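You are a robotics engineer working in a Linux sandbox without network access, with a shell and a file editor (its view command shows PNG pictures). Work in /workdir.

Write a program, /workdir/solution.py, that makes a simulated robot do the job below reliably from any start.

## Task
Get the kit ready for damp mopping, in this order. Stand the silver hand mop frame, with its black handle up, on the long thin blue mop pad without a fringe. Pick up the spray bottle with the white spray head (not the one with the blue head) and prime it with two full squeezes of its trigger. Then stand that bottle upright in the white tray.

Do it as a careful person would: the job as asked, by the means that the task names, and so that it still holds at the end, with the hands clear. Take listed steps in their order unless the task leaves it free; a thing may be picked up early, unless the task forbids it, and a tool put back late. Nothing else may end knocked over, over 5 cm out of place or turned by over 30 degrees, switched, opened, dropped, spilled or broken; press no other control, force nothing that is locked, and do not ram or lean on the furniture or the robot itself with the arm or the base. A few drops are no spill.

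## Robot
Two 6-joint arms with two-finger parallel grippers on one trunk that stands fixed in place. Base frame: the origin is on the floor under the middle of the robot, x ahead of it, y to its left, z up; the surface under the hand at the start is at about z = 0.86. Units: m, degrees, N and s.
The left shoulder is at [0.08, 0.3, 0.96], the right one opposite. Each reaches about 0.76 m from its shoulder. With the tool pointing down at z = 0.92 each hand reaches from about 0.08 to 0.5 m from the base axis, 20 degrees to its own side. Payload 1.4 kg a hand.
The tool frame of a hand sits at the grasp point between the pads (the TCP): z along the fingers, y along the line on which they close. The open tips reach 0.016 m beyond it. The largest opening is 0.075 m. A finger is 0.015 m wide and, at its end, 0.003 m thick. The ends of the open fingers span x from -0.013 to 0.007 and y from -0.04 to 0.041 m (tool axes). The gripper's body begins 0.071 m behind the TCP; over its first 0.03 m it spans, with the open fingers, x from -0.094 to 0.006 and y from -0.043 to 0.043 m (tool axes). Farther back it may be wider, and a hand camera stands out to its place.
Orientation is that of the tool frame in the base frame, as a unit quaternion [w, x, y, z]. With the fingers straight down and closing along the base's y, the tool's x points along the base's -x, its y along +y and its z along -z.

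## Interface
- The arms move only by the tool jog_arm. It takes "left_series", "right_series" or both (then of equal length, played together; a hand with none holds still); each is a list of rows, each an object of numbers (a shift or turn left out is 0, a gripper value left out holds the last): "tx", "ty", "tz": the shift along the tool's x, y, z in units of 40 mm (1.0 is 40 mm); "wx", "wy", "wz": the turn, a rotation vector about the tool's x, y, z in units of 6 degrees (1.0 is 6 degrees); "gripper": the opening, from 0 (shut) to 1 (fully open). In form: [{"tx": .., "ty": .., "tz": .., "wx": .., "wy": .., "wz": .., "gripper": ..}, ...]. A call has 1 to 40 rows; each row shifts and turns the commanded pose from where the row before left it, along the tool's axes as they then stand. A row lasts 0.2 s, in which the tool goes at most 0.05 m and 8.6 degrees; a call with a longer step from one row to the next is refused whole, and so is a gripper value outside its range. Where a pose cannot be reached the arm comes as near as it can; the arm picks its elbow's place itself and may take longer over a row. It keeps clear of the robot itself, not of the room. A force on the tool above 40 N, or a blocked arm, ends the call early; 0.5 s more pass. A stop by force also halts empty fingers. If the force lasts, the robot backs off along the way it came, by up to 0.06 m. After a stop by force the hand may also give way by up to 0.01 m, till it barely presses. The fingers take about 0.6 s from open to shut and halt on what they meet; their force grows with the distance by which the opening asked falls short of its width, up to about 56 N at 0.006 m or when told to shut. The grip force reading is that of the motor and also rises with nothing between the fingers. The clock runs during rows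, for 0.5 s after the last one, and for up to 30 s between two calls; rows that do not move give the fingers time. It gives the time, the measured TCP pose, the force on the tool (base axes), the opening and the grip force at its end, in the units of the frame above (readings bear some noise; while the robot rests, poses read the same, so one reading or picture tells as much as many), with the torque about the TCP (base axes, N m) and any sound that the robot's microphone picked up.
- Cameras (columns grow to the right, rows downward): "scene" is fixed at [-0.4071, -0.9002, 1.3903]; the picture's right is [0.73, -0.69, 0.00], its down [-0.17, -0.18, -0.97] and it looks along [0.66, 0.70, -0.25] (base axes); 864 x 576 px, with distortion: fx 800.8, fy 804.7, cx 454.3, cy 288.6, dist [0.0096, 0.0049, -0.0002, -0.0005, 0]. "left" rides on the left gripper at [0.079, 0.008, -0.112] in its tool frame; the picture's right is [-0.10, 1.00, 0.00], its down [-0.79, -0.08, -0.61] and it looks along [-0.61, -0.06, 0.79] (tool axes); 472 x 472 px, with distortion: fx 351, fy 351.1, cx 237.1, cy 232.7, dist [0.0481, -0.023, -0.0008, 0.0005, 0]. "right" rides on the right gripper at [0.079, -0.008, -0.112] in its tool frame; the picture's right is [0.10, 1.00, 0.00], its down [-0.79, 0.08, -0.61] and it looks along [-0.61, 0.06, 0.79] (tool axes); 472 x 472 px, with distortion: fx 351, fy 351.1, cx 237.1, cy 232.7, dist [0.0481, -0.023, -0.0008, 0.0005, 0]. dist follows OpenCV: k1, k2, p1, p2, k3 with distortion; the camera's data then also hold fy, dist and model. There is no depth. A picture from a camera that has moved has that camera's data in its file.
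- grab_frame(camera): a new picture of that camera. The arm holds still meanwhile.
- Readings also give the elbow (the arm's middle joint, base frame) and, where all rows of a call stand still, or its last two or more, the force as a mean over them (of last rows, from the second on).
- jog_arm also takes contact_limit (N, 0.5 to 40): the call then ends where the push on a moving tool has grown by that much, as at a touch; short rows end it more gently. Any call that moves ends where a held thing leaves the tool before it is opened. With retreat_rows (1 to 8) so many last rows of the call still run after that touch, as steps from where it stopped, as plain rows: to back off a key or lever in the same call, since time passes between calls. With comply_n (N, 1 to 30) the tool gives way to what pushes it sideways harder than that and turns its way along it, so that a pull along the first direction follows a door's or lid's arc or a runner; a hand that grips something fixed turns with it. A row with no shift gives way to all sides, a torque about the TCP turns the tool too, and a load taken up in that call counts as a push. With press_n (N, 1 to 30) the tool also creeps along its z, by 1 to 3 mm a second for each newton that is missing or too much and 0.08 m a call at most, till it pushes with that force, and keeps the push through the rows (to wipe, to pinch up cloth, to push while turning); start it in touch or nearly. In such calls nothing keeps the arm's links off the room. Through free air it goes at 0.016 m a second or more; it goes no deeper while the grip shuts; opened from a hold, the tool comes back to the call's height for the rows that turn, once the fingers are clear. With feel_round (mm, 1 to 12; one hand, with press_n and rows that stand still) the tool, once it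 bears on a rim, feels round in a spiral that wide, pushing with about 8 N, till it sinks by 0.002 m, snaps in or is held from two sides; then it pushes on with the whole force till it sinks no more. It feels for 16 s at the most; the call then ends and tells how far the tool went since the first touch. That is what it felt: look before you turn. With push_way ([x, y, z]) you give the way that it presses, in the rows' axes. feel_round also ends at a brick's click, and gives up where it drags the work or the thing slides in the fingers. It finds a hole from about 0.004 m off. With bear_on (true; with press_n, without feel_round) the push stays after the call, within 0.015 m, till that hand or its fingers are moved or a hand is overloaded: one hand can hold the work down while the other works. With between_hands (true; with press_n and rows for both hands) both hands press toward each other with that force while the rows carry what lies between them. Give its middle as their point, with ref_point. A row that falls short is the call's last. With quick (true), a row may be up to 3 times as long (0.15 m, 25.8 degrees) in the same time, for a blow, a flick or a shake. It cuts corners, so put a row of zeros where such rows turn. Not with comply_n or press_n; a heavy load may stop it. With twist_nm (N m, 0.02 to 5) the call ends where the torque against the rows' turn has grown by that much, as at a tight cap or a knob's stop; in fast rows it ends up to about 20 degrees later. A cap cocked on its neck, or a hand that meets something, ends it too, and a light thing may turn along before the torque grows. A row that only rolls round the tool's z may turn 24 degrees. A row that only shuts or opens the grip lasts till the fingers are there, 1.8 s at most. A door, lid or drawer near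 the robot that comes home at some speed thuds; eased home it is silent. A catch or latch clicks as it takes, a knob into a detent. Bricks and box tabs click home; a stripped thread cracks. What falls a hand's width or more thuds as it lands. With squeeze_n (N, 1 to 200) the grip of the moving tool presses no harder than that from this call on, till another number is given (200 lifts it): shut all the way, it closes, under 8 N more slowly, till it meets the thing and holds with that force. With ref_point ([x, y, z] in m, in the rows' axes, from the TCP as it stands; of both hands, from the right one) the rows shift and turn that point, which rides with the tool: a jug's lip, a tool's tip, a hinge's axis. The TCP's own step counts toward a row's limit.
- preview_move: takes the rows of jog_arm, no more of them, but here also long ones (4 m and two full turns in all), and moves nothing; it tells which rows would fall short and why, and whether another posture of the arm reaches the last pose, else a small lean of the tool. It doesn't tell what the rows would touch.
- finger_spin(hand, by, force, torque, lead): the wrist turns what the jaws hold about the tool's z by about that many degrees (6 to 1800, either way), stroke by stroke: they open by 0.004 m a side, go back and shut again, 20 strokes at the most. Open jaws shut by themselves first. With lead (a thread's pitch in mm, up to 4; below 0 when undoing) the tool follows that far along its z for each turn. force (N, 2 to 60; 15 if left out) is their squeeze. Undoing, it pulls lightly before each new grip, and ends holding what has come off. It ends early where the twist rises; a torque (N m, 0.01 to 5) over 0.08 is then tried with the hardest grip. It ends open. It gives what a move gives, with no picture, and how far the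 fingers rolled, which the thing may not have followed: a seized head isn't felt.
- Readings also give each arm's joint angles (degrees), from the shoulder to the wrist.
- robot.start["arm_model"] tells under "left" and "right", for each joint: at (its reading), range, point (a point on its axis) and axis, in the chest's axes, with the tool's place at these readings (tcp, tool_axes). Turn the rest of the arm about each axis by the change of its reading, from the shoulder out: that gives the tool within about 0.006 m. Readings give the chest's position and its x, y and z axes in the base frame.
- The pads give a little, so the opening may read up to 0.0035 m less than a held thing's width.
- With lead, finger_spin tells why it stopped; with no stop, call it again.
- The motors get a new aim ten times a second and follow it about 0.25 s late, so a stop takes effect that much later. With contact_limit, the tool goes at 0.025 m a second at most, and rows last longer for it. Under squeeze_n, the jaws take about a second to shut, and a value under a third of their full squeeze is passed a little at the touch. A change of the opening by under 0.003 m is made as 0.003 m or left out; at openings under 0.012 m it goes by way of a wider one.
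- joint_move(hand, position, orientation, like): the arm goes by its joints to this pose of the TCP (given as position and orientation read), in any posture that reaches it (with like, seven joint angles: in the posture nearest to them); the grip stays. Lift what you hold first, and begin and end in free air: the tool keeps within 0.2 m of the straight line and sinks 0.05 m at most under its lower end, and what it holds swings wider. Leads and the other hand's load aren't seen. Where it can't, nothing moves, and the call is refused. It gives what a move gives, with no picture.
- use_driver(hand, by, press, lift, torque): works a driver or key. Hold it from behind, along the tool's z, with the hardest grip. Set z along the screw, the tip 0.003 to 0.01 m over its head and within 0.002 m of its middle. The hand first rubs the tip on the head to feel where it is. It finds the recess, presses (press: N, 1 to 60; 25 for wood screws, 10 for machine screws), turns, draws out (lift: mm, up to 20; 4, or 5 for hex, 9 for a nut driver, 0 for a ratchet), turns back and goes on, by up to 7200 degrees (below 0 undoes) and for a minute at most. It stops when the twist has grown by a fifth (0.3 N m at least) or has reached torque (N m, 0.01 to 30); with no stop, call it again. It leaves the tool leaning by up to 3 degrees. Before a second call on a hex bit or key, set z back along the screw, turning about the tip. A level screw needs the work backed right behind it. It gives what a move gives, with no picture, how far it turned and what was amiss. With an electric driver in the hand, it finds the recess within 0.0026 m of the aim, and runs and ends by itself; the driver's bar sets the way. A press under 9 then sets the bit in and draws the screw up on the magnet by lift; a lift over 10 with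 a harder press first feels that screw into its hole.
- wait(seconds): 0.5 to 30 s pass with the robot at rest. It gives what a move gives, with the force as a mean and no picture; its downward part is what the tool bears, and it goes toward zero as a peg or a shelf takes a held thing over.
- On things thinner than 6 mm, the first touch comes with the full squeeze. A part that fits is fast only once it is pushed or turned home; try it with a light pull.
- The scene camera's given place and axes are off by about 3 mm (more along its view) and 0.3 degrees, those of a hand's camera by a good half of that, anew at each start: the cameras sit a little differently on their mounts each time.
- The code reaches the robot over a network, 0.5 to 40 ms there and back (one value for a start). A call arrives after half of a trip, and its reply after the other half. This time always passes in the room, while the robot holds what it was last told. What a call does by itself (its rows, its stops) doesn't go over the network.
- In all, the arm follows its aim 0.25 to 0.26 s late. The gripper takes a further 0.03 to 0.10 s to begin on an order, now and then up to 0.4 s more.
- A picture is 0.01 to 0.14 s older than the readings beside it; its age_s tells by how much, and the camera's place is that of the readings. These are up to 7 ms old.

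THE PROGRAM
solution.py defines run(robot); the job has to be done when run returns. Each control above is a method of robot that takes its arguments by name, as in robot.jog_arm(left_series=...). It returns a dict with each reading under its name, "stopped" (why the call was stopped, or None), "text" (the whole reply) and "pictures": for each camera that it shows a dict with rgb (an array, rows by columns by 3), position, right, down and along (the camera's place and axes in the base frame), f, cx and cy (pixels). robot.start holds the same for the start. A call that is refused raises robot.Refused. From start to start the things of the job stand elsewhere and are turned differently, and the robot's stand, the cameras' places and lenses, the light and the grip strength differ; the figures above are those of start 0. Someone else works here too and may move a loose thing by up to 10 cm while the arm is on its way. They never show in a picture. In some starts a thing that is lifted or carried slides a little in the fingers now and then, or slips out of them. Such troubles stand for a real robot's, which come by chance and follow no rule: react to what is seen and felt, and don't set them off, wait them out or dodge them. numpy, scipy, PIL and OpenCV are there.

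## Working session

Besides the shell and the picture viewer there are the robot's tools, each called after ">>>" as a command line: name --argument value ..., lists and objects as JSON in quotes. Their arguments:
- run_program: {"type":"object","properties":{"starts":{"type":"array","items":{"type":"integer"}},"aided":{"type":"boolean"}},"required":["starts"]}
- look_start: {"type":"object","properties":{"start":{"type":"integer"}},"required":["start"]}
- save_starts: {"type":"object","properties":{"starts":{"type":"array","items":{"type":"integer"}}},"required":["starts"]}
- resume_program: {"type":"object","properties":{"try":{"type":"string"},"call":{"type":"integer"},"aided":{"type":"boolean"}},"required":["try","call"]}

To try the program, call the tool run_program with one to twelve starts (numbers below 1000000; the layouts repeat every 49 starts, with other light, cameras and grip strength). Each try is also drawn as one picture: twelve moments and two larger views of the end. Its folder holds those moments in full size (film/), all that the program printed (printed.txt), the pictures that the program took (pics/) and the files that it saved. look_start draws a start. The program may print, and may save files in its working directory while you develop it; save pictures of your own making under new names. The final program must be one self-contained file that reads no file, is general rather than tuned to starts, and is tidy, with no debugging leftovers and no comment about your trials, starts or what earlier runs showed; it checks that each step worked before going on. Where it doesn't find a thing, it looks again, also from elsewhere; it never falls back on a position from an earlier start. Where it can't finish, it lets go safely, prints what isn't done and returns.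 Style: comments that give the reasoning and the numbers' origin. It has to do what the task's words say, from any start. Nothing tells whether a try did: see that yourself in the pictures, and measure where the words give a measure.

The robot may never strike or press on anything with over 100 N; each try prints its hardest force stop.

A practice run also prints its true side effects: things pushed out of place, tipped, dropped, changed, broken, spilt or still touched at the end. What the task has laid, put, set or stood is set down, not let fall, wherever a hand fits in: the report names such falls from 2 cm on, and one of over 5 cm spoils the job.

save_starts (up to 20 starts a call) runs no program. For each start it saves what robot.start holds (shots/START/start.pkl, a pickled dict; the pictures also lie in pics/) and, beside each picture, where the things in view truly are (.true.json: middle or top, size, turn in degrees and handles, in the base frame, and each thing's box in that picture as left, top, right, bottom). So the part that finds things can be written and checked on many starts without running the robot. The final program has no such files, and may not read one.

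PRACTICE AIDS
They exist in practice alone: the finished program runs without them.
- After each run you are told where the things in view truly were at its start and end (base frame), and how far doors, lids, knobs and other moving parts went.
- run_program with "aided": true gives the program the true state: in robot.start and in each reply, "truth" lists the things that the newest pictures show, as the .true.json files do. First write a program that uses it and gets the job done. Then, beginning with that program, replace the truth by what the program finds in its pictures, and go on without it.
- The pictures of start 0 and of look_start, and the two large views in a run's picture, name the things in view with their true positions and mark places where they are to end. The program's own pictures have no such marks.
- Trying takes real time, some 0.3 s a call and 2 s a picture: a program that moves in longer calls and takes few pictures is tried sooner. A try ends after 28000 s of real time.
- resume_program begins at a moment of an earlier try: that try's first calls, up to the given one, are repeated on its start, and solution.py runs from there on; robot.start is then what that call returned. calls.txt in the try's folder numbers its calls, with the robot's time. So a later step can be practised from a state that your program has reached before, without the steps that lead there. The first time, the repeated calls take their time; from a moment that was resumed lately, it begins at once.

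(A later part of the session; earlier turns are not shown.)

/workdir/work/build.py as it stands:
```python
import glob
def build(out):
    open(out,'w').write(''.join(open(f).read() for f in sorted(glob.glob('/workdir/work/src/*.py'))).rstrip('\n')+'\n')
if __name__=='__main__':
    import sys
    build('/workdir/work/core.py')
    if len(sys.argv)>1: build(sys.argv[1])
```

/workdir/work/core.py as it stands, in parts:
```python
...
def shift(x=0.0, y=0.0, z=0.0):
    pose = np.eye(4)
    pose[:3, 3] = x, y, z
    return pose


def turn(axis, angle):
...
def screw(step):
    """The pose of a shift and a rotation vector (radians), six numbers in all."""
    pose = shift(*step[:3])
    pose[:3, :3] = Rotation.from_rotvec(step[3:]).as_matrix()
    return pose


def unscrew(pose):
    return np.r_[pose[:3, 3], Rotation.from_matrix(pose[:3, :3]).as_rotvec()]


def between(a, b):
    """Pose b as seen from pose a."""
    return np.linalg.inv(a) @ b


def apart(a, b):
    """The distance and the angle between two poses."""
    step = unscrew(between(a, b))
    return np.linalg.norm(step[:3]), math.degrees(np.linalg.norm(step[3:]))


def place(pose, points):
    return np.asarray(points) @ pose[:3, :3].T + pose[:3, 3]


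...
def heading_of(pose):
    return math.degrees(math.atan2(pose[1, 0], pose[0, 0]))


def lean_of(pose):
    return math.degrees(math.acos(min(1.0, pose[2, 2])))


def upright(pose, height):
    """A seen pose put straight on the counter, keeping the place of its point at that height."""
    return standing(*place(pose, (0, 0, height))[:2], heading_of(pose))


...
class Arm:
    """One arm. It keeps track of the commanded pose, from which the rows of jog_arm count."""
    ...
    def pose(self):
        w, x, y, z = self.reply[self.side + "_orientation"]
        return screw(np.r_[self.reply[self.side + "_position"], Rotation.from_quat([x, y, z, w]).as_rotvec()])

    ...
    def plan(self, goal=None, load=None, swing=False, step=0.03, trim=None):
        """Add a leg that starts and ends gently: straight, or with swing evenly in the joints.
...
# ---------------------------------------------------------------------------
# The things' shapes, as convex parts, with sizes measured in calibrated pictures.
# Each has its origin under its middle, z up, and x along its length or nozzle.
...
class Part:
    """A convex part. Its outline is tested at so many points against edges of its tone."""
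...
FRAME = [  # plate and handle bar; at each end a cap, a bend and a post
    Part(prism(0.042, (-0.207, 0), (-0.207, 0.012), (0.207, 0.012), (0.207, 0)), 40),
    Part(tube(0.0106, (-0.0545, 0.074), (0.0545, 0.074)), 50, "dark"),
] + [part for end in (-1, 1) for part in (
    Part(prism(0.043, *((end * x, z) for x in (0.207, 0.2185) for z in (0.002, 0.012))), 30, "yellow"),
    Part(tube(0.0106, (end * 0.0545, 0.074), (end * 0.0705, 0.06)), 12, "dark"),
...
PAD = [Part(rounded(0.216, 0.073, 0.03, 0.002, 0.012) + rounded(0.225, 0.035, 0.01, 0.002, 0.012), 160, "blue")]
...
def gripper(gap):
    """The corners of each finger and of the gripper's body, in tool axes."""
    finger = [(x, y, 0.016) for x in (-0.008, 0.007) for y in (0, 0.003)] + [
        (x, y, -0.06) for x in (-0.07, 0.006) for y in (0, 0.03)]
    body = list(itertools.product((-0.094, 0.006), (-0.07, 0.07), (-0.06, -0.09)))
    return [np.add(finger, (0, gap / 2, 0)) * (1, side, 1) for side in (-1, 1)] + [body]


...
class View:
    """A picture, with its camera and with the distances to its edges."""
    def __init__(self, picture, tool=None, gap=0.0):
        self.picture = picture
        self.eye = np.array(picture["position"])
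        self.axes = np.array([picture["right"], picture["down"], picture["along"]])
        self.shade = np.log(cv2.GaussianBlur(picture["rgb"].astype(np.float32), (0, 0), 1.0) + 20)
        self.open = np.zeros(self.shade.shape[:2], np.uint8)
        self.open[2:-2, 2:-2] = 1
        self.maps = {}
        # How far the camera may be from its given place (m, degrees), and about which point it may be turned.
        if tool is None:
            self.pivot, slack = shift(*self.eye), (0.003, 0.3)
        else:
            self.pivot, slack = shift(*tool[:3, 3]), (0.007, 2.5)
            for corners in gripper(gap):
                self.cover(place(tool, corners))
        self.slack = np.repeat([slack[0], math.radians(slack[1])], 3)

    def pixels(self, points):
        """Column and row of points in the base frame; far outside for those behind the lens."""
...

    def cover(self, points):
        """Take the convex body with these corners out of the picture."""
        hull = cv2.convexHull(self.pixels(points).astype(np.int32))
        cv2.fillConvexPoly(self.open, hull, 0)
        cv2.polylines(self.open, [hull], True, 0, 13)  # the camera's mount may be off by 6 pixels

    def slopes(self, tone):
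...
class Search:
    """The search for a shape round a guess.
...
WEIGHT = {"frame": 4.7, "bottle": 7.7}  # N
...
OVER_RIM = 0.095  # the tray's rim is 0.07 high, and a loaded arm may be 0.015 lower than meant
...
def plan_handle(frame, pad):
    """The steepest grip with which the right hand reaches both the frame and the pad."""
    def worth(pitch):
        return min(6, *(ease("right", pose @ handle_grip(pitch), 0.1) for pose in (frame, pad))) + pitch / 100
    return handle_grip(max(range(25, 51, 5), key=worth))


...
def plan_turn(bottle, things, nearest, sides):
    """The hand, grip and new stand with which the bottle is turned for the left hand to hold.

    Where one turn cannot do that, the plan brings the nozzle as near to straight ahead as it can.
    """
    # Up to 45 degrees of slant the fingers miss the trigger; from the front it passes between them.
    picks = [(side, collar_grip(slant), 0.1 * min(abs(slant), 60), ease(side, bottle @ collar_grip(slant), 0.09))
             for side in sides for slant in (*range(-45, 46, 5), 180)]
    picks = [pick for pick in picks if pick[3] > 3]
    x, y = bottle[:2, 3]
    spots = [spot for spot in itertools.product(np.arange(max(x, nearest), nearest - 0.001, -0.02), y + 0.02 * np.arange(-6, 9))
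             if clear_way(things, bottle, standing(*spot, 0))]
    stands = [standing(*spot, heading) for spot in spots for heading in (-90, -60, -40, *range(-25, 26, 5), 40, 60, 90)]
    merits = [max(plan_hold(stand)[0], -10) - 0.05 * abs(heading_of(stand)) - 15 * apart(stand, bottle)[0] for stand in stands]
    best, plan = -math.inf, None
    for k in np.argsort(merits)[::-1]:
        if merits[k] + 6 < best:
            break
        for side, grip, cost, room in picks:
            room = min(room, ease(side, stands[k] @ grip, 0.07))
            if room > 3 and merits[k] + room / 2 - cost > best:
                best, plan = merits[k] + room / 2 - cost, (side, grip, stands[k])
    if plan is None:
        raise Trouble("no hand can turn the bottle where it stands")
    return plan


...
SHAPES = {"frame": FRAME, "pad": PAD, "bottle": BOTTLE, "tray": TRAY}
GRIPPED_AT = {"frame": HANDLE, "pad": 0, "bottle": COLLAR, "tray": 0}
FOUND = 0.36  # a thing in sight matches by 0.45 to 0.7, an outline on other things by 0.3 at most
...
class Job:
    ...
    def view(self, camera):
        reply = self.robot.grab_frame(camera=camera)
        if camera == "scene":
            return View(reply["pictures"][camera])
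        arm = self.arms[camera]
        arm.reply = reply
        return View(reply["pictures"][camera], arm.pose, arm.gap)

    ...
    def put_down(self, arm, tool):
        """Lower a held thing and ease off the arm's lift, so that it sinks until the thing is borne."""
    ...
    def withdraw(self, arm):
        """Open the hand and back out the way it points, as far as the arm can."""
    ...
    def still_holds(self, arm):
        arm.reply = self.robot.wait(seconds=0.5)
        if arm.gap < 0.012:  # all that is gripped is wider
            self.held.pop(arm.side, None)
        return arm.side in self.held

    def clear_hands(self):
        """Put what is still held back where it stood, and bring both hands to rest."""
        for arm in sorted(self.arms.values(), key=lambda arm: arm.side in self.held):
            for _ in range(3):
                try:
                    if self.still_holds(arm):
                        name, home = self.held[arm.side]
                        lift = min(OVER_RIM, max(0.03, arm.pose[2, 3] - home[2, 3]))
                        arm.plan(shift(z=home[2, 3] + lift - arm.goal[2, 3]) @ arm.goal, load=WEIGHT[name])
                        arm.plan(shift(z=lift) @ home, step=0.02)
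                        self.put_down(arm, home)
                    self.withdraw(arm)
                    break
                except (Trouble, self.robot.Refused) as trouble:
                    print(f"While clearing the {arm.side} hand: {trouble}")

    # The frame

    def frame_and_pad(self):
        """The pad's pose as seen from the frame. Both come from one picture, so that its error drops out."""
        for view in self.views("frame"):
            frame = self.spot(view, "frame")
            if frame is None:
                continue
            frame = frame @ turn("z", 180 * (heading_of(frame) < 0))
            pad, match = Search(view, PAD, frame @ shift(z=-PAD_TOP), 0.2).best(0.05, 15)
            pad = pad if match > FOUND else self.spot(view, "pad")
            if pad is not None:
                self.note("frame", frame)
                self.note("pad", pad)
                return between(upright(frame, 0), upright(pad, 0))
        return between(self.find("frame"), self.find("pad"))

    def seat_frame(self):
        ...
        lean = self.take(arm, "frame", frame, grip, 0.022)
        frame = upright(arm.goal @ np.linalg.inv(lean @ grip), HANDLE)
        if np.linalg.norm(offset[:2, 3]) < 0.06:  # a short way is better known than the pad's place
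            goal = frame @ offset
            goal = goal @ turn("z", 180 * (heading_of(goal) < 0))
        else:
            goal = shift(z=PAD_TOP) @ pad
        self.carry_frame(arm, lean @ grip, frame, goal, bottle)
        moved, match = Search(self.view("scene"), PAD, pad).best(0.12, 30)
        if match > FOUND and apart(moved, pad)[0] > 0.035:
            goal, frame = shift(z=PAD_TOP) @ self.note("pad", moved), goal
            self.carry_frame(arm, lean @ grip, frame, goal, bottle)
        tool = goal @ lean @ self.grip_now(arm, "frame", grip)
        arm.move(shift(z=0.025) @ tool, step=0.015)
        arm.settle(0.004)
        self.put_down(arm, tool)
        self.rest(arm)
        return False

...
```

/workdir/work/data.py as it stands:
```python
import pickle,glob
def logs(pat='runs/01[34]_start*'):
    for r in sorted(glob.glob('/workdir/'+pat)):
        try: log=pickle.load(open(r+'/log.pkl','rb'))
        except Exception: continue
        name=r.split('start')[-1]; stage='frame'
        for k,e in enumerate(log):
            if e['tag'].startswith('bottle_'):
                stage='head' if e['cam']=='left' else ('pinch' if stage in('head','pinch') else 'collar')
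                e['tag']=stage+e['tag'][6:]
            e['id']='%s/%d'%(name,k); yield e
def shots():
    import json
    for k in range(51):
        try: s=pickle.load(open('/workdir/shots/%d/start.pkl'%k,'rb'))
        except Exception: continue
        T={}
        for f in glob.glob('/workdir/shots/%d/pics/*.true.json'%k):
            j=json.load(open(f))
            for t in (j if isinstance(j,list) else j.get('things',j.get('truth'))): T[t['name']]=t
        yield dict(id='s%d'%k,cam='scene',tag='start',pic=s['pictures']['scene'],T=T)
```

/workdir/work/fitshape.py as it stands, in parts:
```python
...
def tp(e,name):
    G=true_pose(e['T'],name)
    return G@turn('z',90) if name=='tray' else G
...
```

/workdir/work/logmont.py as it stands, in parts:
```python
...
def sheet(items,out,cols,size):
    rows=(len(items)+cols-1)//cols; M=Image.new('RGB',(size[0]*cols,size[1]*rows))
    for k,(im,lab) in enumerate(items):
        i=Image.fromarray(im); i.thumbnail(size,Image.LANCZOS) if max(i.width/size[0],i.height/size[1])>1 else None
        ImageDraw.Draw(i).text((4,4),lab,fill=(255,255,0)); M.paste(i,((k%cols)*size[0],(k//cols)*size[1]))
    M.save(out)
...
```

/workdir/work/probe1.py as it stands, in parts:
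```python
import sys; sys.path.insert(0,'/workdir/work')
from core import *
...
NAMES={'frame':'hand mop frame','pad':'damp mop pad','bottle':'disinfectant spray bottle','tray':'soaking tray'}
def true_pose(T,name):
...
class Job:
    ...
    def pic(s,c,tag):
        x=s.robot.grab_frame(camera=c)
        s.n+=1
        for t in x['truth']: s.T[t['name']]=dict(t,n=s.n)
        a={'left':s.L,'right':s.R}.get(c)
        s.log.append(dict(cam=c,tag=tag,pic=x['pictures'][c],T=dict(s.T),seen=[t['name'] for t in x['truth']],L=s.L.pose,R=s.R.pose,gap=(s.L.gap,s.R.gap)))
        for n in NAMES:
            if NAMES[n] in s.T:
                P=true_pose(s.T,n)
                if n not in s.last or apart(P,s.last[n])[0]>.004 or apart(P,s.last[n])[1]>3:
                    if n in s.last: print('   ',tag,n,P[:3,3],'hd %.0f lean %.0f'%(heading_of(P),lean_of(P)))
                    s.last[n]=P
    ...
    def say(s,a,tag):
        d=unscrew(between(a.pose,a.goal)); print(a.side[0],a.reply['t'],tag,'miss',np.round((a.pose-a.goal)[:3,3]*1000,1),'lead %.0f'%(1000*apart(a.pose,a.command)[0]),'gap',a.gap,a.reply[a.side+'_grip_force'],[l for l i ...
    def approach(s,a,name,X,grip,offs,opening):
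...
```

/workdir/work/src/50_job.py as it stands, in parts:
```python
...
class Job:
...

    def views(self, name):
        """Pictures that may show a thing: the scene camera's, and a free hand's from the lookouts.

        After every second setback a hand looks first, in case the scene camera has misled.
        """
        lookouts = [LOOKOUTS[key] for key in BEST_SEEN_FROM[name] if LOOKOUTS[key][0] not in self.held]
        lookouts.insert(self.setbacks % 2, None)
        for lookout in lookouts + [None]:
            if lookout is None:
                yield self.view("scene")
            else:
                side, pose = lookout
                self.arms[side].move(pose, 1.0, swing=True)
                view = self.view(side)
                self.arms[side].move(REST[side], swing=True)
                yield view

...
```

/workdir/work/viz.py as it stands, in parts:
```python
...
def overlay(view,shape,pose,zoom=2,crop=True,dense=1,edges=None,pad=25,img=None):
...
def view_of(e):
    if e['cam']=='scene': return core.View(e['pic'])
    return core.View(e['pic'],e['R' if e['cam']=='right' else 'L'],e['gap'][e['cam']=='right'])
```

```bash
cd /workdir; sed -i 's/Up to 45 degrees of slant/Up to 50 degrees of slant/; s/range(-45, 46, 5), 180/range(-50, 51, 5), 180/' work/src/40_plans.py; python3 work/build.py
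cat > work/devrun.py <<'E'
import sys; sys.path.insert(0,'/workdir/work')
import core, pickle, time, numpy as np, traceback
from probe1 import true_pose, NAMES
np.set_printoptions(precision=3,suppress=True,linewidth=200)
def run(robot,entry=None):
    f=open('dev.txt','w'); P=lambda *a: print(*a,file=f,flush=True)
    T={}; last={}; log=[]; st=dict(n=0,t=0,calls=0)
    SH={id(v):k for k,v in core.SHAPES.items()}
    def truth(x):
        st['n']+=1
        for t in x.get('truth') or []: T[t['name']]=dict(t,n=st['n'])
        for n in NAMES:
            if NAMES[n] in T:
                Q=true_pose(T,n)
                if n not in last or core.apart(Q,last[n])[0]>.004 or core.apart(Q,last[n])[1]>3:
                    P('      TRUE',n,Q[:3,3],'hd %.0f lean %.0f'%(core.heading_of(Q),core.lean_of(Q))); last[n]=Q
    truth(robot.start)
    class R:
        Refused=robot.Refused; start=robot.start
        def __getattr__(s,k):
            def call(**kw):
                st['calls']+=1; x=getattr(robot,k)(**kw); st['t']=x['t']
                ex=[l for l in x['text'].split('\n') if 'heard' in l or 'reach' in l]
                if x['stopped'] or ex: P('    !',st['calls'],x['stopped'],[l[:130] for l in ex])
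                if k=='grab_frame':
                    truth(x); j=st['job']
                    log.append(dict(cam=kw['camera'],tag=sys._getframe(2).f_code.co_name,pic=x['pictures'][kw['camera']],T=dict(T),L=j.arms['left'].pose,R=j.arms['right'].pose,gap=(j.arms['left'].gap,j.arms['right'].gap),fits=[]))
                return x
            return call
    ob=core.Search.best
    def best(s,stray,sw):
        Q,m=ob(s,stray,sw); n=SH[id(s.shape)]; e=log[-1]; e['fits'].append((n,Q,m,s.guess,stray,sw))
        h=core.GRIPPED_AT[n]; d=1000*(core.place(Q,(0,0,h))-core.place(s.guess,(0,0,h)))
        P('    see',len(log)-1,e['cam'][0],n,'%.2f'%m,Q[:3,3] if np.ndim(stray) else d.round(1),'hd %.0f lean %.0f'%(core.heading_of(Q),core.lean_of(Q))); return Q,m
    core.Search.best=best
    def wrap(name):
        o=getattr(core.Job,name)
        def w(s,*a,**k):
            st['job']=s; arm=a[0] if a and isinstance(a[0],core.Arm) else None
            if not arm: P(name,'call',st['calls'],'t',st['t'])
            try: r=o(s,*a,**k)
            except Exception as e: P('  X',name,repr(e)); raise
            if arm: P('  ',name,arm.side[0],st['calls'],'miss',(1000*(arm.pose-arm.goal)[:3,3]).round(1),'%.1f'%core.apart(arm.pose,arm.goal)[1],'trim',(1000*arm.trim).round(0),'lead %.0f'%(1000*core.apart(arm.pose,arm.command)[0]),'gap',arm.gap)
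            return r
        setattr(core.Job,name,w)
    for n in 'rise seat_frame serve_bottle turn_bottle pick_up_bottle prime stand_in_tray clear_hands steer take put_down rest squeeze carry_frame withdraw'.split(): wrap(n)
    of=core.Arm.fingers
    def fingers(s,o):
        of(s,o)
        if o==0: P('    shut',s.side[0],s.gap,s.reply[s.side+'_grip_force'])
    core.Arm.fingers=fingers
    t=time.process_time()
    try: (entry or core.run)(R())
    except Exception: P(traceback.format_exc()); print('EXC')
    finally:
        P('end calls',st['calls'],'t',st['t'],'cpu %.0f'%(time.process_time()-t),'pics',len(log)); pickle.dump(log,open('log.pkl','wb'))
E
cat > solution.py <<'E'
import sys; sys.path.insert(0,'/workdir/work')
import devrun
def run(robot): devrun.run(robot)
E
df -h /workdir | tail -1; du -sh runs
```

```text
/dev/vda        252G  2.4G   79G   3% /
738M	runs
```

>>> run_program --starts '[25]' --aided true

```text
start 25: the program ran to its end; ended at 10 s after 3 calls; force stops 0; side effects: none; picture: runs/016_start25/film.png
truly, at the start (base frame, m): hand mop frame middle [0.44, -0.26, 0.902], turned -90.0 degrees; damp mop pad middle [0.6, -0.26, 0.865], its own corners [[0.539, -0.061, 0.865], [0.526, -0.454, 0.865], [0.661, -0.459, 0.865], [0.674, -0.066, 0.865]], 100% lying open; disinfectant spray bottle middle [0.55, 0.06, 0.975], turned -90.0 degrees; trigger middle [0.55, 0.097, 1.094], turned to -0.0 degrees (shut 0.0, open 20.0); soaking tray middle [0.476, 0.389, 0.895], turned -167.0 degrees; high absorbency mop pad middle [0.75, 0.32, 0.871], its own corners [[0.673, 0.517, 0.871], [0.687, 0.118, 0.871], [0.827, 0.123, 0.871], [0.813, 0.522, 0.871]], 100% lying open; glove drawer middle [0.54, -0.507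, 0.719], slid to 0.0 (shut 0.0, open 0.4); spray head middle [0.55, 0.071, 1.011], turned -90.0 degrees
truly, at the end (base frame, m): hand mop frame middle [0.44, -0.26, 0.902], turned -90.0 degrees; damp mop pad middle [0.6, -0.26, 0.865], its own corners [[0.539, -0.061, 0.865], [0.526, -0.454, 0.865], [0.661, -0.459, 0.865], [0.674, -0.066, 0.865]], 100% lying open; disinfectant spray bottle middle [0.55, 0.06, 0.975], turned -90.0 degrees; trigger middle [0.55, 0.097, 1.094], turned to -0.0 degrees (shut 0.0, open 20.0); soaking tray middle [0.476, 0.389, 0.895], turned -167.0 degrees
truly, parts that move: trigger turns from 0 (shut) to 20 (open) degrees: -0 at the start, -0 to -0 on the way, -0 at the end; glove drawer slides from 0 (shut) to 400 (open) mm: 0 at the start, 0 to 0 on the way, 0 at the end
EXC
```

```bash
cd /workdir; tail -22 runs/016_start25/dev.txt
```

```text
  File "/workdir/work/core.py", line 1029, in achieve
    if step():
       ~~~~^^
  File "/workdir/work/devrun.py", line 41, in w
    try: r=o(s,*a,**k)
           ~^^^^^^^^^^
  File "/workdir/work/core.py", line 893, in seat_frame
    offset = self.frame_and_pad()
  File "/workdir/work/core.py", line 878, in frame_and_pad
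    for view in self.views("frame"):
                ~~~~~~~~~~^^^^^^^^^
  File "/workdir/work/core.py", line 732, in views
    yield self.view("scene")
          ~~~~~~~~~^^^^^^^^^
  File "/workdir/work/core.py", line 716, in view
    reply = self.robot.grab_frame(camera=camera)
  File "/workdir/work/devrun.py", line 22, in call
    st['calls']+=1; x=getattr(robot,k)(**kw); st['t']=x['t']
                                                      ~^^^^^
KeyError: 't'

end calls 3 t 10.3 cpu 0 pics 0
```

```bash
cd /workdir; wc -l work/core.py; python3 - <<'E'
import sys; sys.path.insert(0,'work')
from core import *
import data, collections
np.set_printoptions(precision=2,suppress=True,linewidth=170)
R=collections.defaultdict(list)
for e in data.logs():
    if e['cam']=='scene': continue
    p=e['pic']; C=np.eye(4); C[:3,:3]=np.array([p['right'],p['down'],p['along']]).T; C[:3,3]=p['position']
    R[e['id'].split('/')[0],e['cam']].append((between(e['R' if e['cam']=='right' else 'L'],C),e['tag']))
D=collections.defaultdict(list)
for k,v in R.items():
    m=np.median([unscrew(a) for a,t in v],0)
    for a,t in v: D[t].append(np.array(apart(screw(m),a))*[1000,1])
for t,v in D.items(): print(t,np.median(v,0),np.max(v,0),end=' | ')
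print(p.keys())
E
```

```text
1048 work/core.py
survey [0.66 0.11] [1.09 0.21] | frame_far [0.38 0.09] [0.83 0.19] | frame_100 [0.4 0.1] [1.   0.15] | frame_40 [0.5  0.08] [0.98 0.12] | frame_0 [0.29 0.08] [0.73 0.12] | frame_lifted [0.32 0.09] [0.93 0.19] | frame_over [0.48 0.06] [0.86 0.11] | frame_done [0.43 0.07] [1.31 0.17] | collar_far [0.26 0.09] [1.15 0.14] | collar_90 [0.31 0.08] [0.67 0.16] | collar_40 [0.29 0.11] [0.88 0.15] | collar_0 [0.42 0.09] [0.63 0.14] | collar_shut [0.38 0.08] [0.94 0.18] | collar_left [0.67 0.09] [0.89 0.14] | pinch_far [0.28 0.05] [0.49 0.11] | pinch_90 [0.23 0.07] [0.44 0.12] | pinch_40 [0.23 0.1 ] [0.49 0.13] | pinch_0 [0.35 0.07] [0.41 0.13] | squeezed [0.29 0.08] [0.66 0.13] | released [0.42 0.09] [0.64 0.13] | tray_survey [0.36 0.07] [0.67 0.1 ] | over_tray [0.38 0.09] [0.59 0.17] | end [0.62 0.17] [1.04 0.27] | head_far [0.32 0.05] [0.47 0.09] | head_80 [0.25 0.1 ] [0.56 0.12] | head_40 [0.28 0.06] [0.39 0.1 ] | head_0 [0.23 0.06] [0.41 0.11] | head_shut [0.22 0.06] [0.5 0.1] | head_up [0.26 0.07] [0.39 0.09] | stood [0.27 0.08] [0.34 0.1 ] | dict_keys(['position', 'right', 'down', 'along', 'f', 'cx', 'cy', 'fy', 'dist', 'model', 'age_s', 'rgb'])
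```

```bash
cd /workdir; python3 - <<'E'
s=open('work/src/50_job.py').read()
a=s.index('        reply = self.robot.grab_frame'); b=s.index('    def views(')
s=s[:a]+'''        picture = self.robot.grab_frame(camera=camera)["pictures"][camera]
        arm = self.arms.get(camera)
        return View(picture, arm.pose, arm.gap) if arm else View(picture)

'''+s[b:]
open('work/src/50_job.py','w').write(s)
E
sed -i "s/st\['t'\]=x\['t'\]/st['t']=x.get('t',st['t'])/; s/x\['text'\].split/x.get('text','').split/; s/if x\['stopped'\] or ex: P('    !',st\['calls'\],x\['stopped'\]/if x.get('stopped') or ex: P('    !',st['calls'],x.get('stopped')/" work/devrun.py; python3 work/build.py
```

```text
(no output)
```

>>> run_program --starts '[25]' --aided true

```text
start 25: the program ran to its end; ended at 334 s after 175 calls; force stops 0; side effects: none; picture: runs/017_start25/film.png
truly, at the start (base frame, m): hand mop frame middle [0.44, -0.26, 0.902], turned -90.0 degrees; damp mop pad middle [0.6, -0.26, 0.865], its own corners [[0.539, -0.061, 0.865], [0.526, -0.454, 0.865], [0.661, -0.459, 0.865], [0.674, -0.066, 0.865]], 100% lying open; disinfectant spray bottle middle [0.55, 0.06, 0.975], turned -90.0 degrees; trigger middle [0.55, 0.097, 1.094], turned to -0.0 degrees (shut 0.0, open 20.0); soaking tray middle [0.476, 0.389, 0.895], turned -167.0 degrees; high absorbency mop pad middle [0.75, 0.32, 0.871], its own corners [[0.673, 0.517, 0.871], [0.687, 0.118, 0.871], [0.827, 0.123, 0.871], [0.813, 0.522, 0.871]], 100% lying open; glove drawer middle [0.54, -0.507, 0.719], slid to 0.0 (shut 0.0, open 0.4); spray head middle [0.55, 0.071, 1.011], turned -90.0 degrees
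truly, at the end (base frame, m): hand mop frame middle [0.621, -0.251, 0.912], turned -90.0 degrees; damp mop pad middle [0.6, -0.263, 0.865], its own corners [[0.536, -0.064, 0.865], [0.528, -0.458, 0.865], [0.663, -0.461, 0.865], [0.671, -0.067, 0.865]], 100% lying open; disinfectant spray bottle middle [0.55, 0.06, 0.975], turned -90.0 degrees; trigger middle [0.55, 0.097, 1.094], turned to -0.0 degrees (shut 0.0, open 20.0); soaking tray middle [0.476, 0.389, 0.895], turned -167.0 degrees
truly, parts that move: trigger turns from 0 (shut) to 20 (open) degrees: -0 at the start, -0 to -0 on the way, -0 at the end; glove drawer slides from 0 (shut) to 400 (open) mm: 0 at the start, 0 to 0 on the way, 0 at the end; brush drawer slides from 0 (shut) to 400 (open) mm: 0 at the start, 0 to 0 on the way, 0 at the end
Looking again, since the right hand cannot reach [ 0.7  -0.28  0.93]
Looking again, since the right hand cannot reach [ 0.7  -0.28  0.97]
Looking again, since the right hand cannot reach [ 0.7  -0.28  0.97]
While clearing the right hand: the right hand cannot reach [ 0.7  -0.28  0.96]
While clearing the right hand: the right hand cannot reach [ 0.7  -0.28  0.96]
While clearing the right hand: the right hand cannot reach [ 0.7  -0.28  0.96]
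Not done: the frame is not on the pad, and the bottle is neither primed nor in the tray.
```

```bash
cd /workdir; cat runs/017_start25/dev.txt | cut -c1-170
```

```text
      TRUE frame [ 0.44 -0.26  0.86] hd 90 lean 0
      TRUE pad [ 0.6  -0.26  0.86] hd 88 lean 0
      TRUE bottle [0.55 0.06 0.86] hd 90 lean 0
      TRUE tray [0.476 0.389 0.86 ] hd 13 lean 0
rise call 0 t 0
seat_frame call 2 t 10.3
    see 0 s frame 0.51 [ 0.435 -0.253  0.848] hd 89 lean 1
    see 0 s pad 0.56 [156.   21.9   1. ] hd 88 lean 0
    see 1 s bottle 0.55 [0.553 0.056 0.858] hd 91 lean 0
    see 1 s bottle 0.54 [ 0.1 -0.2 -1.7] hd 91 lean 0
    see 2 r frame 0.60 [ 12.9 -10.2 -13.6] hd 92 lean 1
    see 3 r frame 0.61 [-1.3 -0.3  1.5] hd 92 lean 1
   steer r 8 miss [-3.5 -1.7 -3.6] 0.6 trim [0. 0. 0.] lead 5 gap 0.0749
    see 4 r frame 0.65 [-0.7  2.1  1.5] hd 91 lean 1
   steer r 11 miss [-0.4  0.6  0.9] 0.3 trim [ 0. -0. -4.] lead 5 gap 0.0749
    see 5 r frame 0.60 [-0.9  1.5  2.5] hd 90 lean 2
   steer r 15 miss [ 1.5 -0.7 -0.1] 0.2 trim [ 4. -2.  0.] lead 3 gap 0.0749
    shut r 0.0211 60.4
   take r 16 miss [ 1.7 -0.4 -0. ] 0.2 trim [ 4. -2.  0.] lead 3 gap 0.0211
   carry_frame r 17 miss [ 4.2 -3.4  6.4] 0.8 trim [ 4. -2.  0.] lead 33 gap 0.0211
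      TRUE frame [ 0.588 -0.236  0.907] hd 86 lean 0
    see 6 s pad 0.40 [ 80.1 -48.4  -2.4] hd 86 lean 0
   carry_frame r 19 miss [ 3.4 -1.7  9.3] 1.4 trim [ 4. -2.  0.] lead 36 gap 0.0211
      TRUE frame [ 0.668 -0.281  0.909] hd 84 lean 0
    see 7 r frame 0.45 [-2.4  2.3  1.7] hd 85 lean 3
   put_down r 28 miss [ 3.5 -0.1 -4.8] 0.4 trim [0. 0. 0.] lead 6 gap 0.0637
   rest r 29 miss [ 1.6 -1.3  2. ] 1.0 trim [0. 0. 0.] lead 3 gap 0.0637
seat_frame call 29 t 55.4
      TRUE frame [ 0.665 -0.282  0.87 ] hd 86 lean 0
    see 8 s frame 0.50 [ 0.667 -0.282  0.863] hd 86 lean 0
    see 8 s pad 0.40 [-63.7  19.8  -0. ] hd 87 lean 0
    see 9 s bottle 0.55 [0.554 0.055 0.859] hd 91 lean 0
    see 9 s bottle 0.55 [ 0.  -0.  -0.7] hd 91 lean 0
    see 10 r frame 0.56 [ 5.9  1.4 -6.5] hd 88 lean 1
    see 11 r frame 0.62 [-2.9 -0.6  3.7] hd 87 lean 1
   steer r 35 miss [-1.2  0.6  3.2] 0.8 trim [0. 0. 0.] lead 3 gap 0.0746
    see 12 r frame 0.65 [0.3 0.9 2.4] hd 87 lean 1
   steer r 38 miss [-1.7  1.2 -0.5] 0.2 trim [ 2. -3. -3.] lead 6 gap 0.0746
    see 13 r frame 0.61 [-0.5  1.1  2.2] hd 86 lean 2
   steer r 40 miss [1.2 0.9 0.1] 0.4 trim [ 2. -3. -3.] lead 5 gap 0.0746
    shut r 0.0213 59.5
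   take r 41 miss [1.2 0.7 0.5] 0.4 trim [ 2. -3. -3.] lead 5 gap 0.0213
   carry_frame r 42 miss [ 4.6 -3.3 -7. ] 0.3 trim [ 2. -3. -3.] lead 42 gap 0.0213
      TRUE frame [ 0.6   -0.269  0.902] hd 86 lean 0
    see 14 s pad 0.38 [ 88.6 -15.6  -1.1] hd 84 lean 0
   carry_frame r 44 miss [ 0.6 -1.5  6.4] 0.8 trim [ 2. -3. -3.] lead 35 gap 0.0213
      TRUE frame [ 0.692 -0.28   0.934] hd 83 lean 0
    see 15 r frame 0.50 [-1.7  0.2  1.3] hd 84 lean 4
   put_down r 50 miss [ 4.6 -1.1 -5.6] 0.4 trim [0. 0. 0.] lead 7 gap 0.0632
   rest r 51 miss [ 0.8 -4.1  1.9] 1.1 trim [0. 0. 0.] lead 5 gap 0.0632
seat_frame call 51 t 95.0
      TRUE frame [ 0.689 -0.282  0.868] hd 83 lean 0
    see 16 s frame 0.45 [ 0.69  -0.283  0.857] hd 83 lean 0
    see 16 s pad 0.45 [-95.3  37.3  -0.3] hd 89 lean 0
    see 17 s bottle 0.53 [0.554 0.056 0.859] hd 91 lean 0
    see 17 s bottle 0.54 [-1.6  2.1 -2.5] hd 92 lean 0
    see 18 r frame 0.59 [ 6.5  1.6 -7. ] hd 85 lean 6
    see 19 r frame 0.62 [-0.5 -1.9  2.7] hd 84 lean 6
   steer r 57 miss [-2.9  1.5  4.9] 0.8 trim [0. 0. 0.] lead 6 gap 0.0749
    see 20 r frame 0.58 [0.2 1.1 3.3] hd 84 lean 6
   steer r 61 miss [0.4 0.3 0.7] 0.3 trim [ 3. -1. -6.] lead 7 gap 0.0749
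  X steer Trouble('the right hand cannot reach [ 0.7  -0.28  0.93]')
  X take Trouble('the right hand cannot reach [ 0.7  -0.28  0.93]')
  X seat_frame Trouble('the right hand cannot reach [ 0.7  -0.28  0.93]')
clear_hands call 61 t 111.0
   withdraw l 64 miss [ 1.1 -0.3  1. ] 0.2 trim [0. 0. 0.] lead 2 gap 0.0749
   withdraw r 68 miss [ 2.4 -2.5  2.5] 0.9 trim [0. 0. 0.] lead 4 gap 0.0749
seat_frame call 68 t 125.7
    see 21 r frame 0.59 [ 0.696 -0.286  0.837] hd 86 lean 3
    see 21 r pad 0.56 [-84.4  33.9  -5.6] hd 90 lean 4
    see 22 r bottle 0.60 [0.544 0.043 0.845] hd 88 lean 3
    see 22 r bottle 0.60 [ -0.1  -0.1 -15.2] hd 88 lean 3
    see 23 r frame 0.59 [-0.5  3.7 -8.6] hd 85 lean 6
    see 24 r frame 0.62 [-2.  -0.2  4.4] hd 84 lean 5
   steer r 78 miss [-0.8 -1.2  3.8] 0.7 trim [0. 0. 0.] lead 4 gap 0.0749
    see 25 r frame 0.61 [-0.1 -1.   2. ] hd 84 lean 6
   steer r 81 miss [ 0.4 -0.4  1.1] 0.2 trim [ 4. -2. -2.] lead 5 gap 0.0749
    see 26 r frame 0.63 [-0.   2.2  2.4] hd 83 lean 7
   steer r 84 miss [ 0.9 -0.4  0.6] 0.4 trim [ 4. -3. -6.] lead 7 gap 0.0749
    shut r 0.0213 60.7
   take r 85 miss [ 1.7 -0.5  0.7] 0.4 trim [ 4. -3. -6.] lead 7 gap 0.0213
  X carry_frame Trouble('the right hand cannot reach [ 0.7  -0.28  0.97]')
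  X seat_frame Trouble('the right hand cannot reach [ 0.7  -0.28  0.97]')
clear_hands call 85 t 157.7
   withdraw l 88 miss [ 1.  -0.4  1. ] 0.2 trim [0. 0. 0.] lead 1 gap 0.0749
   put_down r 93 miss [ 2.5  0.4 -6.2] 0.2 trim [0. 0. 0.] lead 7 gap 0.0642
   withdraw r 96 miss [ 1.6 -2.3  1. ] 0.7 trim [0. 0. 0.] lead 3 gap 0.0749
seat_frame call 96 t 179.5
    see 27 s frame 0.46 [ 0.695 -0.287  0.86 ] hd 84 lean 0
    see 27 s pad 0.44 [-96.8  33.4  -0.2] hd 88 lean 0
    see 28 s bottle 0.55 [0.553 0.056 0.858] hd 91 lean 0
    see 28 s bottle 0.55 [ 0.6 -1.2 -0.9] hd 91 lean 0
    see 29 r frame 0.61 [ 7.9  6.4 -9.6] hd 86 lean 5
    see 30 r frame 0.62 [-3.  -2.2  4.3] hd 85 lean 6
   steer r 102 miss [-0.2 -1.7  5.4] 0.9 trim [0. 0. 0.] lead 6 gap 0.0749
    see 31 r frame 0.62 [-0.2  0.7  2.6] hd 84 lean 6
   steer r 105 miss [-0.8  0.3  1.6] 0.4 trim [ 1. -1. -5.] lead 7 gap 0.0749
    see 32 r frame 0.63 [0.6 2.2 1.6] hd 84 lean 8
   steer r 108 miss [ 1.3  0.7 -0. ] 0.5 trim [ 2. -2. -6.] lead 7 gap 0.0749
    shut r 0.0211 60.7
   take r 109 miss [1.6 0.  0.6] 0.5 trim [ 2. -2. -6.] lead 7 gap 0.0211
  X carry_frame Trouble('the right hand cannot reach [ 0.7  -0.28  0.97]')
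  X seat_frame Trouble('the right hand cannot reach [ 0.7  -0.28  0.97]')
clear_hands call 109 t 200.2
   withdraw l 112 miss [ 0.9 -0.5  1. ] 0.2 trim [0. 0. 0.] lead 1 gap 0.0749
seat_frame call 115 t 206.5
    see 33 l frame 0.35 [ 0.693 -0.321  0.837] hd 78 lean 3
      TRUE frame [ 0.693 -0.283  0.867] hd 83 lean 0
    see 34 s frame 0.36 [ 0.698 -0.292  0.864] hd 84 lean 0
    see 34 s pad 0.30 [-95.   26.5  -0. ] hd 88 lean 0
    see 34 s pad 0.20 [0.732 0.351 0.865] hd 96 lean 0
    see 35 s frame 0.38 [ 0.697 -0.29   0.863] hd 84 lean 0
    see 35 s pad 0.30 [-95.1  27.3   0.1] hd 88 lean 0
    see 35 s pad 0.20 [0.728 0.346 0.865] hd 100 lean 0
    see 36 l frame 0.38 [ 0.715 -0.342  0.826] hd 76 lean 4
    see 37 l pad 0.60 [ 0.59  -0.283  0.84 ] hd 87 lean 2
    see 38 l bottle 0.60 [0.543 0.054 0.855] hd 87 lean 2
    see 38 l bottle 0.60 [-0.7  0.5 -4.5] hd 87 lean 2
    see 39 r frame 0.61 [-18.   58.5  -9.3] hd 84 lean 6
    see 40 r frame 0.62 [-1.   2.4  4. ] hd 85 lean 6
   steer r 133 miss [-0.8 -2.5  4.6] 0.9 trim [0. 0. 0.] lead 5 gap 0.0749
    see 41 r frame 0.56 [-0.8 -0.4  2.5] hd 84 lean 6
   steer r 136 miss [ 0.3 -0.1  0.1] 0.3 trim [ 3. -1. -4.] lead 4 gap 0.0749
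    see 42 r frame 0.61 [-0.1  0.8  2.1] hd 83 lean 7
   steer r 138 miss [0.8 0.1 1.2] 0.5 trim [ 3. -1. -4.] lead 5 gap 0.0749
    shut r 0.0213 59.9
   take r 139 miss [1.1 0.1 1.4] 0.3 trim [ 3. -1. -4.] lead 5 gap 0.0213
   carry_frame r 140 miss [ 5.6 -2.5 -7.3] 0.4 trim [ 3. -1. -4.] lead 43 gap 0.0213
      TRUE frame [ 0.586 -0.29   0.899] hd 85 lean 0
    see 43 s pad 0.35 [86.7 10.6 -1.5] hd 84 lean 0
    see 44 r frame 0.41 [-2.1  0.6  1.9] hd 86 lean 9
   put_down r 148 miss [ 4.8 -0.  -0.5] 0.5 trim [0. 0. 0.] lead 5 gap 0.064
   rest r 149 miss [ 1.1 -1.9 -1.5] 0.7 trim [0. 0. 0.] lead 3 gap 0.064
seat_frame call 149 t 285.1
      TRUE frame [ 0.578 -0.288  0.87 ] hd 85 lean 0
    see 45 r frame 0.57 [ 0.571 -0.293  0.852] hd 86 lean 2
    see 45 r pad 0.55 [ 36.6  37.9 -12.3] hd 89 lean 2
    see 46 r bottle 0.60 [0.543 0.042 0.845] hd 88 lean 3
    see 46 r bottle 0.59 [  3.    2.6 -15.9] hd 89 lean 3
    see 47 r frame 0.60 [12.   3.  -4.8] hd 87 lean 1
    see 48 r frame 0.58 [1.7 1.3 0.5] hd 87 lean 1
   steer r 159 miss [-3.7 -2.2 -0.6] 0.6 trim [0. 0. 0.] lead 4 gap 0.0749
    see 49 r frame 0.61 [-0.9 -0.8  2.7] hd 87 lean 1
   steer r 162 miss [ 0.3 -0.3 -0.4] 0.7 trim [ 2. -1. -1.] lead 2 gap 0.0749
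    see 50 r frame 0.56 [0.8 2.2 0.7] hd 87 lean 1
   steer r 164 miss [-0.3  0.  -0.3] 0.2 trim [ 2. -1. -1.] lead 3 gap 0.0749
    shut r 0.0211 60.8
   take r 165 miss [ 1.6 -0.8  0.7] 0.1 trim [ 2. -1. -1.] lead 2 gap 0.0211
   carry_frame r 166 miss [ 2.8 -0.4  5.9] 1.0 trim [ 2. -1. -1.] lead 34 gap 0.0211
      TRUE frame [ 0.615 -0.251  0.914] hd 88 lean 0
    see 51 s pad 0.34 [94.5  7.6 -1. ] hd 88 lean 0
    see 52 r frame 0.45 [-1.8  1.1  2. ] hd 89 lean 2
   put_down r 174 miss [ 5.7  0.8 -1.4] 0.2 trim [0. 0. 0.] lead 6 gap 0.0637
   rest r 175 miss [ 1.9 -2.3 -1.3] 0.6 trim [0. 0. 0.] lead 3 gap 0.0637
end calls 175 t 334.3 cpu 74 pics 53
```

```bash
cd /workdir; python3 - <<'E'
s=open('work/src/30_vision.py').read()
s=s.replace('''    def cover(self, points):
        """Take the convex body with these corners out of the picture."""
        hull = cv2.convexHull(self.pixels(points).astype(np.int32))
        cv2.fillConvexPoly(self.open, hull, 0)
        cv2.polylines(self.open, [hull], True, 0, 13)  # the camera's mount may be off by 6 pixels
''','''    def cover(self, shape, pose, margin):
        """Take a shape and a margin of pixels out of the picture, so that its edges pass for no other's."""
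        for part in shape:
            hull = cv2.convexHull(self.pixels(place(pose, part.corners)).astype(np.int32))
            cv2.fillConvexPoly(self.open, hull, 0)
            cv2.polylines(self.open, [hull], True, 0, 2 * margin + 1)
''').replace('''            for corners in gripper(gap):
                self.cover(place(tool, corners))
''','''            self.cover(gripper(gap), tool, 6)  # the camera's mount may be off by that much
''')
open('work/src/30_vision.py','w').write(s)
s=open('work/src/20_shapes.py').read()
s=s.replace('"""The corners of each finger and of the gripper\'s body, in tool axes."""','"""The fingers and the gripper\'s body, in tool axes."""').replace("return [np.add(finger, (0, gap / 2, 0)) * (1, side, 1) for side in (-1, 1)] + [body]","return [Part(np.add(finger, (0, gap / 2, 0)) * (1, side, 1)) for side in (-1, 1)] + [Part(body)]")
open('work/src/20_shapes.py','w').write(s)
s=open('work/src/40_plans.py').read()
s=s.replace("return min(6, *(ease","return min(9, *(ease").replace("range(25, 51, 5)","range(15, 51, 5)")
open('work/src/40_plans.py','w').write(s)
s=open('work/src/50_job.py').read()
s=s.replace('''            frame = frame @ turn("z", 180 * (heading_of(frame) < 0))
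''','''            frame = frame @ turn("z", 180 * (heading_of(frame) < 0))
            view.cover(FRAME, frame, 3)
''')
s=s.replace('''        moved, match = Search(self.view("scene"), PAD, pad).best(0.12, 30)
        if match > FOUND and apart(moved, pad)[0] > 0.035:
''','''        view = self.view("scene")
        view.cover(FRAME, Search(view, FRAME, shift(z=0.035) @ goal, 3).best(0.02, 5)[0], 4)
        view.cover(gripper(arm.gap), arm.pose, 8)
        moved, match = Search(view, PAD, pad).best(0.12, 30)
        if match > FOUND and apart(moved, pad)[0] > 0.035:
''')
a=s.index('    def clear_hands'); b=s.index('    # The frame')
s=s[:a]+'''    def put_back(self, arm, carry):
        """Set a held thing down where it stood, or failing that straight below."""
        name, home = self.held[arm.side]
        lift = arm.pose[2, 3] - home[2, 3]
        if carry and apart(arm.pose, home)[0] > 0.02:
            high = shift(z=OVER_RIM if name == "bottle" and lift > 0.06 else 0.03) @ home
            arm.plan(shift(z=high[2, 3] - arm.goal[2, 3]) @ arm.goal, load=WEIGHT[name]).plan(high, step=0.02)
        self.put_down(arm, shift(z=home[2, 3] - arm.goal[2, 3]) @ arm.goal)

    def clear_hands(self):
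        """Let go of what is still held, and bring both hands to rest, the empty one first."""
        for arm in sorted(self.arms.values(), key=lambda arm: arm.side in self.held):
            for attempt in range(4):
                try:
                    if self.still_holds(arm):
                        self.put_back(arm, carry=attempt < 2)
                    self.withdraw(arm)
                    break
                except (Trouble, self.robot.Refused) as trouble:
                    print(f"While clearing the {arm.side} hand: {trouble}")

'''+s[b:]
open('work/src/50_job.py','w').write(s)
E
python3 work/build.py
cat > work/t7.py <<'E'
import sys; sys.path.insert(0,'/workdir/work')
from core import *
import data, viz, time
from fitshape import tp
from logmont import sheet
np.set_printoptions(precision=0,suppress=True,linewidth=170)
items=[]
for e in list(data.logs('runs/017*'))+list(data.logs()):
    if e['id'] in('25/6','25/14','25/43','25/51') and 'fits' in e or e['tag']=='frame_over' and e['cam']=='scene':
        v=viz.view_of(e); F=tp(e,'frame'); G=tp(e,'pad')
        f,m0=Search(v,FRAME,shift(.01,-.01,-.008)@F,3).best(.02,5); v.cover(FRAME,f,4); v.cover(gripper(.021),e['R'],8)
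        P,m=Search(v,PAD,G).best(.12,30); print(e['id'],'over %.2f %.2f'%(m0,m),1000*(P-G)[:3,3]); items.append((viz.overlay(v,PAD,P,zoom=1.5,pad=40),e['id']))
    elif 'fits' in e and e['fits'] and e['fits'][0][0]=='frame' and len(e['fits'])>1 and e['fits'][1][0]=='pad' or e['tag']=='frame_done' and e['cam']=='scene':
        v=viz.view_of(e); F=tp(e,'frame'); G=tp(e,'pad')
        f,m0=Search(v,FRAME,upright(F,0)).best(.04,10); v.cover(FRAME,f,3)
        P,m=Search(v,PAD,f@shift(z=-.01),.2).best(.05,15); d=between(upright(f,0),upright(P,0)); D=between(F,G)
        print(e['id'],e['cam'],'seat %.2f %.2f'%(m0,m),1000*D[:2,3],1000*(d-D)[:2,3],'%.1f'%(heading_of(d)-heading_of(D)),1000*(f-F)[:3,3]); items.append((viz.overlay(v,PAD,P,zoom=1.5,pad=40),e['id']))
sheet(items[::2][:16],'/workdir/work/m1.png',4,(480,300))
E
OMP_NUM_THREADS=1 python3 work/t7.py
```

```text
25/0 scene seat 0.51 0.59 [   0. -160.] [17.  4.] 0.1 [-4.  5. -9.]
25/6 over 0.54 0.55 [  6. -14.   0.]
25/8 scene seat 0.50 0.55 [17. 66.] [-2. -1.] -0.7 [ 2. -0. -6.]
25/14 over 0.50 0.54 [  6. -14.   0.]
25/16 scene seat 0.46 0.59 [11. 93.] [13.  7.] 0.6 [  2.  -1. -11.]
25/21 right seat 0.58 0.55 [11. 93.] [12. -1.] -1.1 [  7.  -4. -30.]
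25/27 scene seat 0.47 0.57 [11. 95.] [10.  4.] -1.2 [ 3. -4. -8.]
25/34 scene seat 0.37 0.39 [11. 96.] [7. 3.] -1.4 [ 3. -6. -4.]
25/35 scene seat 0.38 0.40 [11. 96.] [7. 2.] -1.3 [ 3. -7. -4.]
25/43 over 0.37 0.54 [  5. -11.  -1.]
25/45 right seat 0.57 0.50 [ 30. -21.] [ 6. -6.] -1.2 [ -7.  -6. -17.]
25/51 over 0.55 0.53 [  5. -14.  -1.]
25/9 over 0.56 0.54 [  5. -12.  -1.]
25/11 scene seat 0.51 0.57 [-1. -2.] [-1. -2.] -0.1 [ -5.   8. -12.]
101/9 over 0.50 0.54 [-2.  2. -2.]
101/11 scene seat 0.54 0.60 [-4. -0.] [-8. -4.] -0.2 [-8. 13. -6.]
102/9 over 0.56 0.59 [-1. -6.  3.]
102/11 scene seat 0.60 0.62 [-3.  2.] [10. -4.] -0.6 [ -7. -21.   0.]
108/9 over 0.61 0.62 [ 0. -6. -4.]
108/11 scene seat 0.61 0.63 [-4.  2.] [ 7. -4.] -0.2 [ -7. -22.  -6.]
112/9 over 0.47 0.60 [-3.  2.  0.]
112/11 scene seat 0.59 0.61 [-5.  2.] [ 7. -4.] 0.3 [ -9. -17.  -6.]
119/9 over 0.47 0.28 [ 2. -2.  2.]
120/9 over 0.44 0.61 [-2.  5. -1.]
120/11 scene seat 0.51 0.63 [-6. -3.] [-7.  1.] -0.4 [ 5. 19. -9.]
130/9 over 0.51 0.50 [ 3.  1. -2.]
130/11 scene seat 0.52 0.58 [-3. -2.] [-0. -0.] -1.1 [-1.  8. -6.]
138/9 over 0.58 0.61 [  6. -11.  -1.]
138/11 scene seat 0.63 0.66 [1. 3.] [-7. -2.] 0.2 [ 1. -2. -6.]
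143/9 over 0.53 0.65 [ 1. -2.  1.]
143/11 scene seat 0.54 0.69 [4. 6.] [-8. -3.] 0.5 [-3. 11. -2.]
```

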